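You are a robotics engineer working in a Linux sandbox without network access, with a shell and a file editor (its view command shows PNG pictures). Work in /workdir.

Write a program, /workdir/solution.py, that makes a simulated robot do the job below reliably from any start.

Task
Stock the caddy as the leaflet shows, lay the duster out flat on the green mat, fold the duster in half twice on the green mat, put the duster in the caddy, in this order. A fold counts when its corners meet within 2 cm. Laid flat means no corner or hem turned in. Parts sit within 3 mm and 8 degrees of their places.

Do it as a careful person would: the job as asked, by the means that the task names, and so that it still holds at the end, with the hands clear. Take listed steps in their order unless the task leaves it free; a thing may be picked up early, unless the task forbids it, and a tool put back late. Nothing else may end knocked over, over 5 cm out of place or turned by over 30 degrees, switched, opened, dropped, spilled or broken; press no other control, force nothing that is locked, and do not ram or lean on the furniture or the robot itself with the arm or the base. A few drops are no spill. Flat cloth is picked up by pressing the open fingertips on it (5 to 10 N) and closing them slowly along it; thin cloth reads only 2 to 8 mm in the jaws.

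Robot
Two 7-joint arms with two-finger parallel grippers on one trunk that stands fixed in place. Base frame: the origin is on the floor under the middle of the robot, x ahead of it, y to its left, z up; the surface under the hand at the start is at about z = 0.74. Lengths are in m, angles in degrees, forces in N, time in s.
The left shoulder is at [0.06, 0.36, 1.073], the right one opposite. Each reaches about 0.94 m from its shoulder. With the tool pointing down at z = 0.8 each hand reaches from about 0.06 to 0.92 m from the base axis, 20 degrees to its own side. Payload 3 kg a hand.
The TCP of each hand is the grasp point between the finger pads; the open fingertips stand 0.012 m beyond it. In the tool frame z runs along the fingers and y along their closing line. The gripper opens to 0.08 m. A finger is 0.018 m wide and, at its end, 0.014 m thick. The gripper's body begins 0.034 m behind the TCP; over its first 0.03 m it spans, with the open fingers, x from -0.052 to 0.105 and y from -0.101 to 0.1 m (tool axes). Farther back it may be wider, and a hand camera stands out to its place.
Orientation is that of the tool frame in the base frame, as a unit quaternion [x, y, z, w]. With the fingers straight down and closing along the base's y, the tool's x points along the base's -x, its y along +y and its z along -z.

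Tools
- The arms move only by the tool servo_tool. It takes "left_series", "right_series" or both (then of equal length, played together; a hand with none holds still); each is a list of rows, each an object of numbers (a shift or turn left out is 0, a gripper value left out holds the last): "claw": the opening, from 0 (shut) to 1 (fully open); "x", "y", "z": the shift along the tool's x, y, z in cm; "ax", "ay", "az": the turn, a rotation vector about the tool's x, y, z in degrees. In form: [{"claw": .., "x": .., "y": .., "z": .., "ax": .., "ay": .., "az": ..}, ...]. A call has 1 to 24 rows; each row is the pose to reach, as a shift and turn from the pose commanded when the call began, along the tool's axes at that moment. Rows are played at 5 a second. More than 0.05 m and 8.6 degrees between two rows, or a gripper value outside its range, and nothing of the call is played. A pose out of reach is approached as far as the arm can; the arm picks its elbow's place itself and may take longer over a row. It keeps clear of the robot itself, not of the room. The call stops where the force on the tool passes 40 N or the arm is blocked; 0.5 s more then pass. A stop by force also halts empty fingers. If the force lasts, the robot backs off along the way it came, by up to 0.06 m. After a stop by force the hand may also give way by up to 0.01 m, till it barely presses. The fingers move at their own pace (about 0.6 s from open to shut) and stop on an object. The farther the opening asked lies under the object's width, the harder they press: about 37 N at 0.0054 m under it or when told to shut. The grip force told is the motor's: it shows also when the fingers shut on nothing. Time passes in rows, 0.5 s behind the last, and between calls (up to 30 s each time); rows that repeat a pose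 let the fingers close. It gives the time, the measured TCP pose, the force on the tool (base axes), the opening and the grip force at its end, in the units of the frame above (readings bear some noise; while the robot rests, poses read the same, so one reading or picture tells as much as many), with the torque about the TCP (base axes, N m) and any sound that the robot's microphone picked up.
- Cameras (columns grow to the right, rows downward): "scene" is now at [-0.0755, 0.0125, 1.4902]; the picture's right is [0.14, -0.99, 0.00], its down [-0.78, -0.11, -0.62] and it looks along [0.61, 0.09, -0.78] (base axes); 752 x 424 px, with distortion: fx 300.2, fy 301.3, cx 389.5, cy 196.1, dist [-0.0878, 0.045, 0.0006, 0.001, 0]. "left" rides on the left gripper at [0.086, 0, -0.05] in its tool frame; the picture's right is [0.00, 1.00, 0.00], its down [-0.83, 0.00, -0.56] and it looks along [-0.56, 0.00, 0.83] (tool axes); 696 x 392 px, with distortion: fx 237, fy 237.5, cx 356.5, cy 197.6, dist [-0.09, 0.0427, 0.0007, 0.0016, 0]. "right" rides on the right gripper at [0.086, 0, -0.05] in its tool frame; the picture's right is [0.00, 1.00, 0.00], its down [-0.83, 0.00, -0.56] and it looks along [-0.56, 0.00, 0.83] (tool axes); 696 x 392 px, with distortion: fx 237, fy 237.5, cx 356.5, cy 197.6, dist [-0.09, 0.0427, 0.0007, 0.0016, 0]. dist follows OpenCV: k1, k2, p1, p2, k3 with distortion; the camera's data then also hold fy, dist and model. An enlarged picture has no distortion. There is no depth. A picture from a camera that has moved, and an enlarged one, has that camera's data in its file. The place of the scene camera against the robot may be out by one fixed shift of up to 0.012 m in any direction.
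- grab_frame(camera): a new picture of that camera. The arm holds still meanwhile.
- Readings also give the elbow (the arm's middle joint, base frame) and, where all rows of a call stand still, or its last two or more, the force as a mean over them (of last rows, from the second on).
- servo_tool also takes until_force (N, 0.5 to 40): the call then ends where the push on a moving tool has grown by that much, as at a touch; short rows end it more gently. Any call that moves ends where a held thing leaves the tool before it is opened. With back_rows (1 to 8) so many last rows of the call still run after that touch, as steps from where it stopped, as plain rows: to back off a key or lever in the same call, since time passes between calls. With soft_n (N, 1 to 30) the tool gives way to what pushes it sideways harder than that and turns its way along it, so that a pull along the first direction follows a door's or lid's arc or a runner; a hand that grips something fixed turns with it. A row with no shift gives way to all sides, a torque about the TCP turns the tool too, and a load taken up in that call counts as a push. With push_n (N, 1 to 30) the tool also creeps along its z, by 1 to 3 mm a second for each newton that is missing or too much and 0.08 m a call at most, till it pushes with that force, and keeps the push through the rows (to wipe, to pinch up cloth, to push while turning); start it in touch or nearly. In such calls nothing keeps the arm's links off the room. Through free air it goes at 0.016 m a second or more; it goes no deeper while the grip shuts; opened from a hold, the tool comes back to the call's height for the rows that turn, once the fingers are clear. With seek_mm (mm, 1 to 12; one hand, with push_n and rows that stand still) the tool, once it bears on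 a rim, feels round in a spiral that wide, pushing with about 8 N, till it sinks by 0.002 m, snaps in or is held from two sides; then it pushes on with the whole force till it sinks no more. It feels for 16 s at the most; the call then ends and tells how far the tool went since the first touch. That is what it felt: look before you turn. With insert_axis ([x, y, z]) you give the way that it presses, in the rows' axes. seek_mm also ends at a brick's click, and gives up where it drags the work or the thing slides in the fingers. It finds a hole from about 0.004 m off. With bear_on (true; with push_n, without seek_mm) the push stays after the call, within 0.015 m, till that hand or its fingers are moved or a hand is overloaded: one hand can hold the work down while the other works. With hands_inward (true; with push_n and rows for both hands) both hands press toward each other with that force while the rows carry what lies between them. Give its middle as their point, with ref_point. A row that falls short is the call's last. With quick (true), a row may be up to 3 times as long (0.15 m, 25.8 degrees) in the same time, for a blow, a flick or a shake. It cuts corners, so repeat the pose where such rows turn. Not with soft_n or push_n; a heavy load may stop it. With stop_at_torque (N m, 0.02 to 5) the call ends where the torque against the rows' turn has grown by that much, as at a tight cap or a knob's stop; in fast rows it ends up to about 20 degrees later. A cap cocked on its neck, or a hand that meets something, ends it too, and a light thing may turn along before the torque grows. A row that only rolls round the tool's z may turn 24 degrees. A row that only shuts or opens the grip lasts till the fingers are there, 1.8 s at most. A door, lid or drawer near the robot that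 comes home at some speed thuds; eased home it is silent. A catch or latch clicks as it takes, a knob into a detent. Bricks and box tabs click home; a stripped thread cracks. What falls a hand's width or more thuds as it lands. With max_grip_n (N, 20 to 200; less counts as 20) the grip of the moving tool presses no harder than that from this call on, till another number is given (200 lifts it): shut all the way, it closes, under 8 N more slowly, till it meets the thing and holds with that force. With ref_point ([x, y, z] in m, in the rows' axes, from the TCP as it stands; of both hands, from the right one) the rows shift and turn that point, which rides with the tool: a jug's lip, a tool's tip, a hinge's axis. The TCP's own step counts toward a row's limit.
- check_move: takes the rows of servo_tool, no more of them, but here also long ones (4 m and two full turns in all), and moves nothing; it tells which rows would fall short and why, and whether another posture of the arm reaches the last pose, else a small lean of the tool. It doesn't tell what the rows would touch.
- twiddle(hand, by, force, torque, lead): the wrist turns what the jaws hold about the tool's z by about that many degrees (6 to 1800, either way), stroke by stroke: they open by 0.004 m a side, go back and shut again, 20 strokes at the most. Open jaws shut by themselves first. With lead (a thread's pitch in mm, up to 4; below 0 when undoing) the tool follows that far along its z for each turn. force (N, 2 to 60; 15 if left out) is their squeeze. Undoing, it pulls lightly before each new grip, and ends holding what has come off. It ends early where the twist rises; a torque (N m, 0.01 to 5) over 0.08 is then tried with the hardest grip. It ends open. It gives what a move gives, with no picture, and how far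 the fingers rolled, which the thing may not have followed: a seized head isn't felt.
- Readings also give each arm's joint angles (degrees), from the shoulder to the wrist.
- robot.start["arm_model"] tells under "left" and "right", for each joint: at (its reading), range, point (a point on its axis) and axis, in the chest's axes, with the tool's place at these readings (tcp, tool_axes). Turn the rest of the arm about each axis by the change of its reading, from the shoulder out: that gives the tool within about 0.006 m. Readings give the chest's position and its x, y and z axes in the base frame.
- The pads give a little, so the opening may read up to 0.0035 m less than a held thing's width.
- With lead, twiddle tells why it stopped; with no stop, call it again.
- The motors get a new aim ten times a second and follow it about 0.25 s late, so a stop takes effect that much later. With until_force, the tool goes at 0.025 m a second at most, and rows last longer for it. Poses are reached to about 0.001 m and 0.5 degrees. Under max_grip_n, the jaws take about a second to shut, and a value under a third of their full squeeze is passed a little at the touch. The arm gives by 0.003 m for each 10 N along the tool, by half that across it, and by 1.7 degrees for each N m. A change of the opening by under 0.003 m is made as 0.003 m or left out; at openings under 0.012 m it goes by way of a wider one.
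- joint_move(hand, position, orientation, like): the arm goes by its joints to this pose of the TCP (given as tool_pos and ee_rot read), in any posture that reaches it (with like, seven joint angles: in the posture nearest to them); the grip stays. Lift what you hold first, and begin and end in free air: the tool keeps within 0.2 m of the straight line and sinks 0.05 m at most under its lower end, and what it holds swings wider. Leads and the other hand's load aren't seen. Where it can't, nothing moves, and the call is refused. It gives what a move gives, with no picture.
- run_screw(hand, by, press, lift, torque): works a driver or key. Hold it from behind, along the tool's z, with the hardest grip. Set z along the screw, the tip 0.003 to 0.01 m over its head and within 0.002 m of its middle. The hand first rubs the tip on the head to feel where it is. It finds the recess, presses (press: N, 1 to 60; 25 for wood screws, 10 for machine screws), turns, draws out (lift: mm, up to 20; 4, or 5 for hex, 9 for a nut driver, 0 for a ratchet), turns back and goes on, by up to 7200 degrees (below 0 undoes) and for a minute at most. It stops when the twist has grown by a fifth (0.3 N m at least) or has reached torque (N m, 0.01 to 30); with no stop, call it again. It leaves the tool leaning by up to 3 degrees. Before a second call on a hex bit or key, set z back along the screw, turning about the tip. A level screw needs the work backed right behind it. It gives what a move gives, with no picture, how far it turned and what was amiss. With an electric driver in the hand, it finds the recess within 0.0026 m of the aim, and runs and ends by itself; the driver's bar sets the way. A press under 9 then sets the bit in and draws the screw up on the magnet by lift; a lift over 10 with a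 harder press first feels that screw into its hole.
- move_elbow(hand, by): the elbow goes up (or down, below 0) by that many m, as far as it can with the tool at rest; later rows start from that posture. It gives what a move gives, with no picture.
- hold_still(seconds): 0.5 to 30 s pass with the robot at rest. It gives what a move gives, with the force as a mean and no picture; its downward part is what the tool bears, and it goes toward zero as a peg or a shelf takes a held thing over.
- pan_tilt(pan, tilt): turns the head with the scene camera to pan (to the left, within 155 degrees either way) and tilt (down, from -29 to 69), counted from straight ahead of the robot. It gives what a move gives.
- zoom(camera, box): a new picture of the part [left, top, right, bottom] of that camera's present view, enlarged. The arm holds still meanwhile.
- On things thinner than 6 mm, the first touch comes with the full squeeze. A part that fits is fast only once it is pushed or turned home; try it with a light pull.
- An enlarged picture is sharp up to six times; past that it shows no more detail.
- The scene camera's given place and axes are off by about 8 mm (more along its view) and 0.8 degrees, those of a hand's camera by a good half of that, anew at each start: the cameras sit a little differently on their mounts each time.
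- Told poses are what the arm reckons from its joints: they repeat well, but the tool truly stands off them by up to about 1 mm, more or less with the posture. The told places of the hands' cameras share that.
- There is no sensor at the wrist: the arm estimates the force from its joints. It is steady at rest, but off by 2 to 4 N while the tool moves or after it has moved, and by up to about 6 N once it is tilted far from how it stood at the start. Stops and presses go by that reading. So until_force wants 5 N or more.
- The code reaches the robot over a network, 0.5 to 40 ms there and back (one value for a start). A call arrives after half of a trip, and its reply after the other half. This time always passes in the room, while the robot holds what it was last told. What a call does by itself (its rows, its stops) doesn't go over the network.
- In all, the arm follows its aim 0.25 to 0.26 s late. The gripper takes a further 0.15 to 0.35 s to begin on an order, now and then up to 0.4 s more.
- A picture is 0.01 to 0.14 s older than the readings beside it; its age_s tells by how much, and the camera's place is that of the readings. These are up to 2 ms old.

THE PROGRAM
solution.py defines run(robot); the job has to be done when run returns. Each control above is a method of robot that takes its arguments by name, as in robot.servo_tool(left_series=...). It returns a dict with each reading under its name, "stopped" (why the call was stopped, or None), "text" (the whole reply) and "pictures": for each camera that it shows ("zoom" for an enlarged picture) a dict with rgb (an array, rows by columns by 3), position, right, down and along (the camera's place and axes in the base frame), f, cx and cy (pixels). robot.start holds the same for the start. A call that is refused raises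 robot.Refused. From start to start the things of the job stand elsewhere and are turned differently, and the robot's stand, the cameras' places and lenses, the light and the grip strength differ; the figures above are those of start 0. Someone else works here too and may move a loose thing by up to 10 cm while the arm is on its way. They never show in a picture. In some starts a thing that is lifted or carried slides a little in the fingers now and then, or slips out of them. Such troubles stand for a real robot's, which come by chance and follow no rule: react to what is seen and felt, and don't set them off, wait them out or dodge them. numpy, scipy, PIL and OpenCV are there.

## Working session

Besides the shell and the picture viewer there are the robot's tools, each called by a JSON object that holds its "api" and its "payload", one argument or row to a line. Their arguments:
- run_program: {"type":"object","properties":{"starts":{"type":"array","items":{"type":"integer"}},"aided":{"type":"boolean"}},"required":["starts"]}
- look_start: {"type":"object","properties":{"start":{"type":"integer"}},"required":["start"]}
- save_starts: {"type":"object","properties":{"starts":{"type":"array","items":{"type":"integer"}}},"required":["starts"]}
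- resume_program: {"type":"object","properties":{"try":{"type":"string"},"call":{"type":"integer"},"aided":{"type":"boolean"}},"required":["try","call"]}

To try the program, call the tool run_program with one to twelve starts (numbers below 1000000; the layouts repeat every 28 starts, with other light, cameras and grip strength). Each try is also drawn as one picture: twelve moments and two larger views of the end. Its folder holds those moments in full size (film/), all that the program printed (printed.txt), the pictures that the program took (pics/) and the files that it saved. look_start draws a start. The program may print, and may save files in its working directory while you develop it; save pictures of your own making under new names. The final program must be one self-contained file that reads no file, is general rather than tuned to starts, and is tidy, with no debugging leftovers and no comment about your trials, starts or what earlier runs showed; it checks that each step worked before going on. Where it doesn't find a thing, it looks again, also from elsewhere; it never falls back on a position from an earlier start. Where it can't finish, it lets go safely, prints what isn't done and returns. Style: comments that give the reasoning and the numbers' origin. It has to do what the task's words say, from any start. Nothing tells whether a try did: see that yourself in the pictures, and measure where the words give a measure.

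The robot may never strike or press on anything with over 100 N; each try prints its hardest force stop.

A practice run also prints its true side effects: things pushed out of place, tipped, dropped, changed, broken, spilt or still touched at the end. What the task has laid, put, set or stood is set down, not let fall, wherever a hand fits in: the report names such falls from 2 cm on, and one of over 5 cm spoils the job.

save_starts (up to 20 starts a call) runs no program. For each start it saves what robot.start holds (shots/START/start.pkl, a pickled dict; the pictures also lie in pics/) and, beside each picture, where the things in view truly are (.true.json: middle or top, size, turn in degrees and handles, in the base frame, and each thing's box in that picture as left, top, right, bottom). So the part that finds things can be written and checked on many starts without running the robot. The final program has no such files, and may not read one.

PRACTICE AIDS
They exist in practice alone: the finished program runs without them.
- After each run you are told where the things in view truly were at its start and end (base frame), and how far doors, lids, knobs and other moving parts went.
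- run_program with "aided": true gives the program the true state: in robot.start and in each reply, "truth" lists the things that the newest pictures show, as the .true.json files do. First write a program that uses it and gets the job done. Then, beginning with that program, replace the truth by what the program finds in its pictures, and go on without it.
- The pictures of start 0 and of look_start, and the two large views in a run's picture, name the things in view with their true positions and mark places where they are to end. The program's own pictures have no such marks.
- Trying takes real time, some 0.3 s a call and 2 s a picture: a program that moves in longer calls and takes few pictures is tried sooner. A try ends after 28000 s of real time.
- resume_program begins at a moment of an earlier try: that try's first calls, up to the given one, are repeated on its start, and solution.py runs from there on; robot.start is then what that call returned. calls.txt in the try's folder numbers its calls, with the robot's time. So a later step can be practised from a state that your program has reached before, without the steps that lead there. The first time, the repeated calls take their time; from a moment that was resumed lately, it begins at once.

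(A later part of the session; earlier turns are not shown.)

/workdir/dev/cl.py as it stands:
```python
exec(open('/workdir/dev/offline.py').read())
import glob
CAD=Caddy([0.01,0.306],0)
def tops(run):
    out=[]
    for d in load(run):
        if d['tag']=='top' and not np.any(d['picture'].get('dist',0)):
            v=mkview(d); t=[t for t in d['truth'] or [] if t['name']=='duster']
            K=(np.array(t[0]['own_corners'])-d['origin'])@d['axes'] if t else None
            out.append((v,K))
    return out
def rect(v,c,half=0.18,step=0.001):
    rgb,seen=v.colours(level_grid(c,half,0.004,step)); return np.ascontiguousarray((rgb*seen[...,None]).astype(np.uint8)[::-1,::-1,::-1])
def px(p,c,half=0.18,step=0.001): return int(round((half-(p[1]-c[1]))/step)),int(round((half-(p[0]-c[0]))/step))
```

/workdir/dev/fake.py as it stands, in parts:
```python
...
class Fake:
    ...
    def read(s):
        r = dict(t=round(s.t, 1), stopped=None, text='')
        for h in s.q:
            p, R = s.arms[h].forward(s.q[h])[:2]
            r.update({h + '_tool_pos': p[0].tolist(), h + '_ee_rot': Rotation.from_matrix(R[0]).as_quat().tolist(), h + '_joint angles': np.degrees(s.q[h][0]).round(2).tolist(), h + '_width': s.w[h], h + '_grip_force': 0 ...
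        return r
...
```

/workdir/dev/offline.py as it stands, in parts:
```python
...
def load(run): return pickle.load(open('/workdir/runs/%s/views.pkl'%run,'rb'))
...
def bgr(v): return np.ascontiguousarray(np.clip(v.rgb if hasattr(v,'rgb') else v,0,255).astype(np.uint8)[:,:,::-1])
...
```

View /workdir/view/m.png

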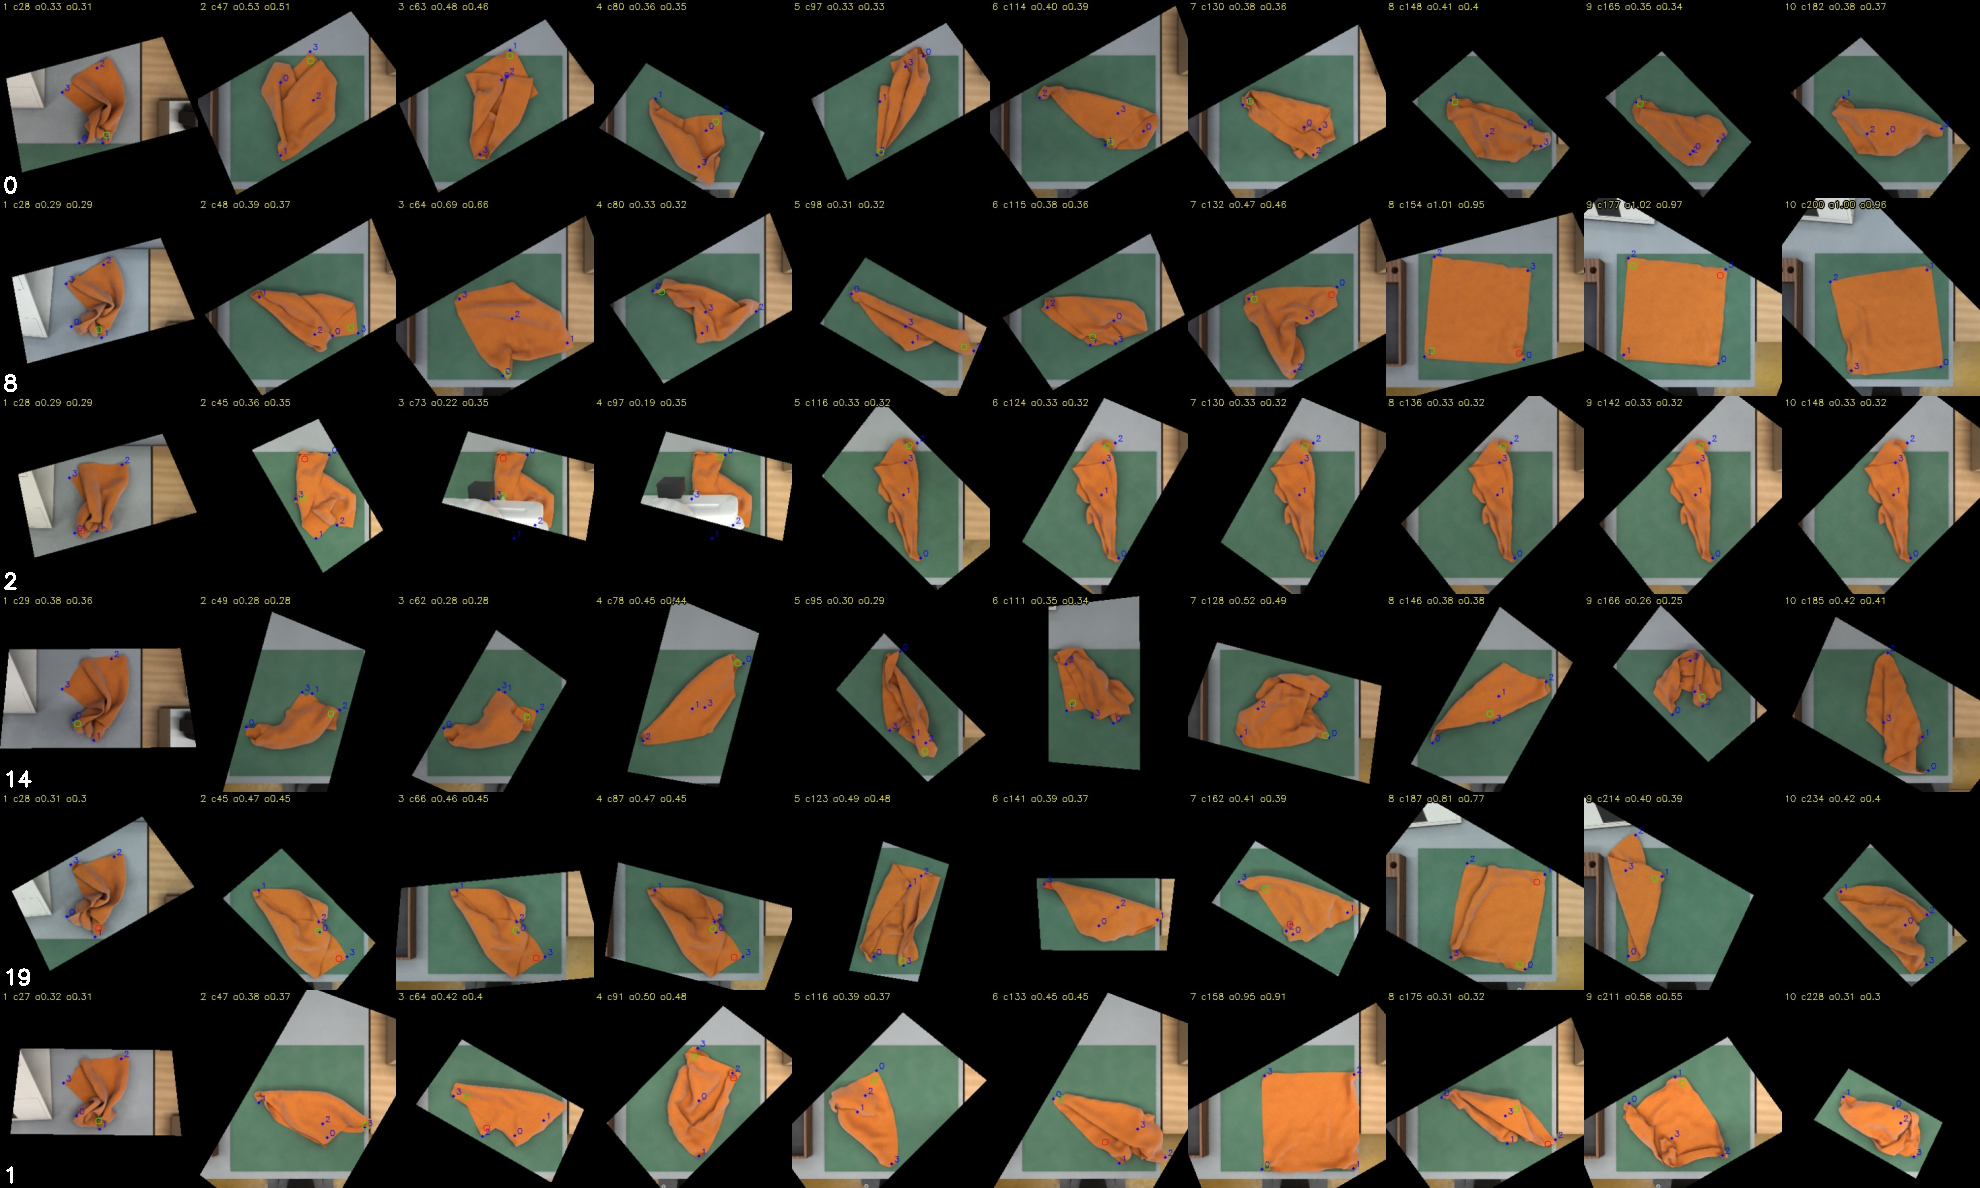

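```bash
cd /workdir && grep -E "LOOK area (1.0|0.9|0.8)" -A1 runs/031_start{8,1,19}/log.txt | cut -d/ -f2- | cut -c1-190; sed -n 4,40p runs/031_start2/log.txt | grep -vE "truth|tips" | cut -c1-170 | head -24; python3 - <<'E'
exec(open('/workdir/dev/cl.py').read())
T=tops('031_start8'); ims=[rect(T[i][0],[0,0],0.17,0.0007) for i in (7,8,9)]
T=tops('031_start1'); ims.append(rect(T[6][0],[0,-0.02],0.17,0.0007))
V=[d for d in load('031_start2') if d['tag']=='hover']
ims+=[cv2.resize(bgr(d['picture']['rgb']),(487,274)) for d in V[1:5]]
h=ims[0].shape[0]
out=np.zeros((h+274,h*4,3),np.uint8)
for k,i in enumerate(ims): out[k//4*h:k//4*h+i.shape[0],k%4*h:k%4*h+i.shape[1]]=i[:,:h]
cv2.imwrite('/workdir/view/m.png',out)
E
```

```text
031_start8/log.txt: 354.1 call 154 LOOK area 1.006 mid [13. 21.] sides [221. 250. 256. 248.] short [16. 23.  5.  7.] real 550
031_start8/log.txt-        truth open 0.95 top 0.012 [[-109, -99, 3], [-102, 152, 3], [151, 128, 11], [115, -110, 3]] gaps [251, 345, 254, 224, 340, 240]
--
031_start8/log.txt: 416.5 call 177 LOOK area 1.020 mid [11. 25.] sides [239. 250. 258. 240.] short [ 7. 15.  2. 13.] real 638
031_start8/log.txt-        truth open 0.97 top 0.012 [[-120, -91, 5], [-98, 149, 3], [148, 137, 12], [118, -109, 3]] gaps [240, 351, 246, 238, 336, 247]
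--
031_start8/log.txt: 477.3 call 200 LOOK area 0.995 mid [-11. -21.] sides [246. 254. 238. 231.] short [ 6. 11.  9. 23.] real 716
031_start8/log.txt-        truth open 0.96 top 0.016 [[-127, -153, 5], [117, -118, 11], [88, 128, 3], [-138, 75, 15]] gaps [246, 354, 247, 228, 320, 232]
--
031_start1/log.txt: 362.9 call 158 LOOK area 0.953 mid [-33. -59.] sides [244. 235. 241. 237.] short [12.  6. 10.  5.] real 597
031_start1/log.txt-        truth open 0.91 top 0.026 [[-154, 63, 15], [-153, -170, 15], [86, -171, 15], [82, 55, 11]] gaps [233, 335, 239, 236, 325, 226]
--
031_start19/log.txt: 420.3 call 187 LOOK area 0.812 mid [-12. -33.] sides [252. 193. 246. 192.] short [20. 11. 17.  6.] real 550
031_start19/log.txt-        truth open 0.77 top 0.035 [[-149, -103, 3], [90, -152, 4], [119, 44, 3], [-119, 86, 20]] gaps [244, 306, 197, 192, 317, 242]
  49.5 call 28 LOOK area 0.294 mid [333. -51.] sides [170. 126. 172.  88.] short [63. 12. 22. 15.] real 47
        plan 1 span 0.000->0.000 KITE cost 1.7 (15, [0.05, -0.04], 1.2) cpu 2.8
        pinch right True w 2.6 z 16.2 F [0. 1. 4.] open 40 lean 0
  71.2 call 35 take True [('right', [243.0, -7.0], 'tip', 2.6)]
        let go [('right', 2.6, [152.0, -12.0, 22.0])]
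  91.3 call 45 LOOK area 0.357 mid [ 47. -63.] sides [194.  82. 218. 100.] short [30. 44. 43. 22.] real 150
        plan 2 span 0.099->0.101 SHEET cost 2.9 (165, [0.03, -0.04], 0.5) cpu 4.0
   call 50 servo_tool | right hand out of reach, approached as far as the arm can: row 3 (row 3: joint 1 at its end (1 is at the shoulder); short by 0.033 m and 7.0 degre
   call 52 servo_tool | right hand out of reach, approached as far as the arm can: row 14 (row 14: the arm would meet the robot's body; short by 0.018 m and 2.0 degrees) 
   call 56 servo_tool | left hand out of reach, approached as far as the arm can: row 5 (row 5: the arm would meet the other arm; short by 0.007 m and 0.0 degrees) [('lef
 136.5 call 56 take False [('left', [42.0, -16.0], 'slide', 27.6), ('right', [141.0, -20.0], 'slide', 27.9)]
   call 57 servo_tool | left hand out of reach, approached as far as the arm can: row 1 (row 1: the arm would meet the other arm; short by 0.016 m and 1.0 degrees) [('lef
   call 58 servo_tool | left hand out of reach, approached as far as the arm can: row 1 (row 1: the arm would meet the other arm; short by 0.016 m and 1.0 degrees) [('lef
   call 59 servo_tool | left hand out of reach, approached as far as the arm can: row 1 (row 1: the arm would meet the other arm; short by 0.016 m and 1.0 degrees) [('lef
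   call 60 servo_tool | left hand out of reach, approached as far as the arm can: row 1 (row 1: the arm would meet the other arm; short by 0.016 m and 1.0 degrees) [('lef
   call 61 servo_tool | left hand out of reach, approached as far as the arm can: row 1 (row 1: the arm would meet the other arm; short by 0.016 m and 1.0 degrees) [('lef
   call 62 servo_tool | left hand out of reach, approached as far as the arm can: row 1 (row 1: the arm would meet the other arm; short by 0.016 m and 1.0 degrees) [('lef
   call 63 servo_tool | right hand out of reach, approached as far as the arm can: row 14 (row 14: the arm would meet the other arm; short by 0.004 m and 1.0 degrees) [('
   call 64 servo_tool | left hand out of reach, approached as far as the arm can: row 1 (row 1: the arm would meet the other arm; short by 0.019 m and 2.0 degrees) [('lef
   call 65 servo_tool | left hand out of reach, approached as far as the arm can: row 1 (row 1: the arm would meet the other arm; short by 0.02 m and 2.0 degrees) [('left
   call 66 servo_tool | left hand out of reach, approached as far as the arm can: row 1 (row 1: the arm would meet the other arm; short by 0.02 m and 2.0 degrees) [('left
   call 67 servo_tool | right hand out of reach, approached as far as the arm can: row 1 (row 1: the arm would meet the other arm; short by 0.005 m and 1.0 degrees) [('ri
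   call 68 servo_tool | left hand out of reach, approached as far as the arm can: row 1 (row 1: the arm would meet the other arm; short by 0.02 m and 2.0 degrees) [('left
   call 69 servo_tool | left hand out of reach, approached as far as the arm can: row 1 (row 1: the arm would meet the other arm; short by 0.02 m and 2.0 degrees) [('left
```

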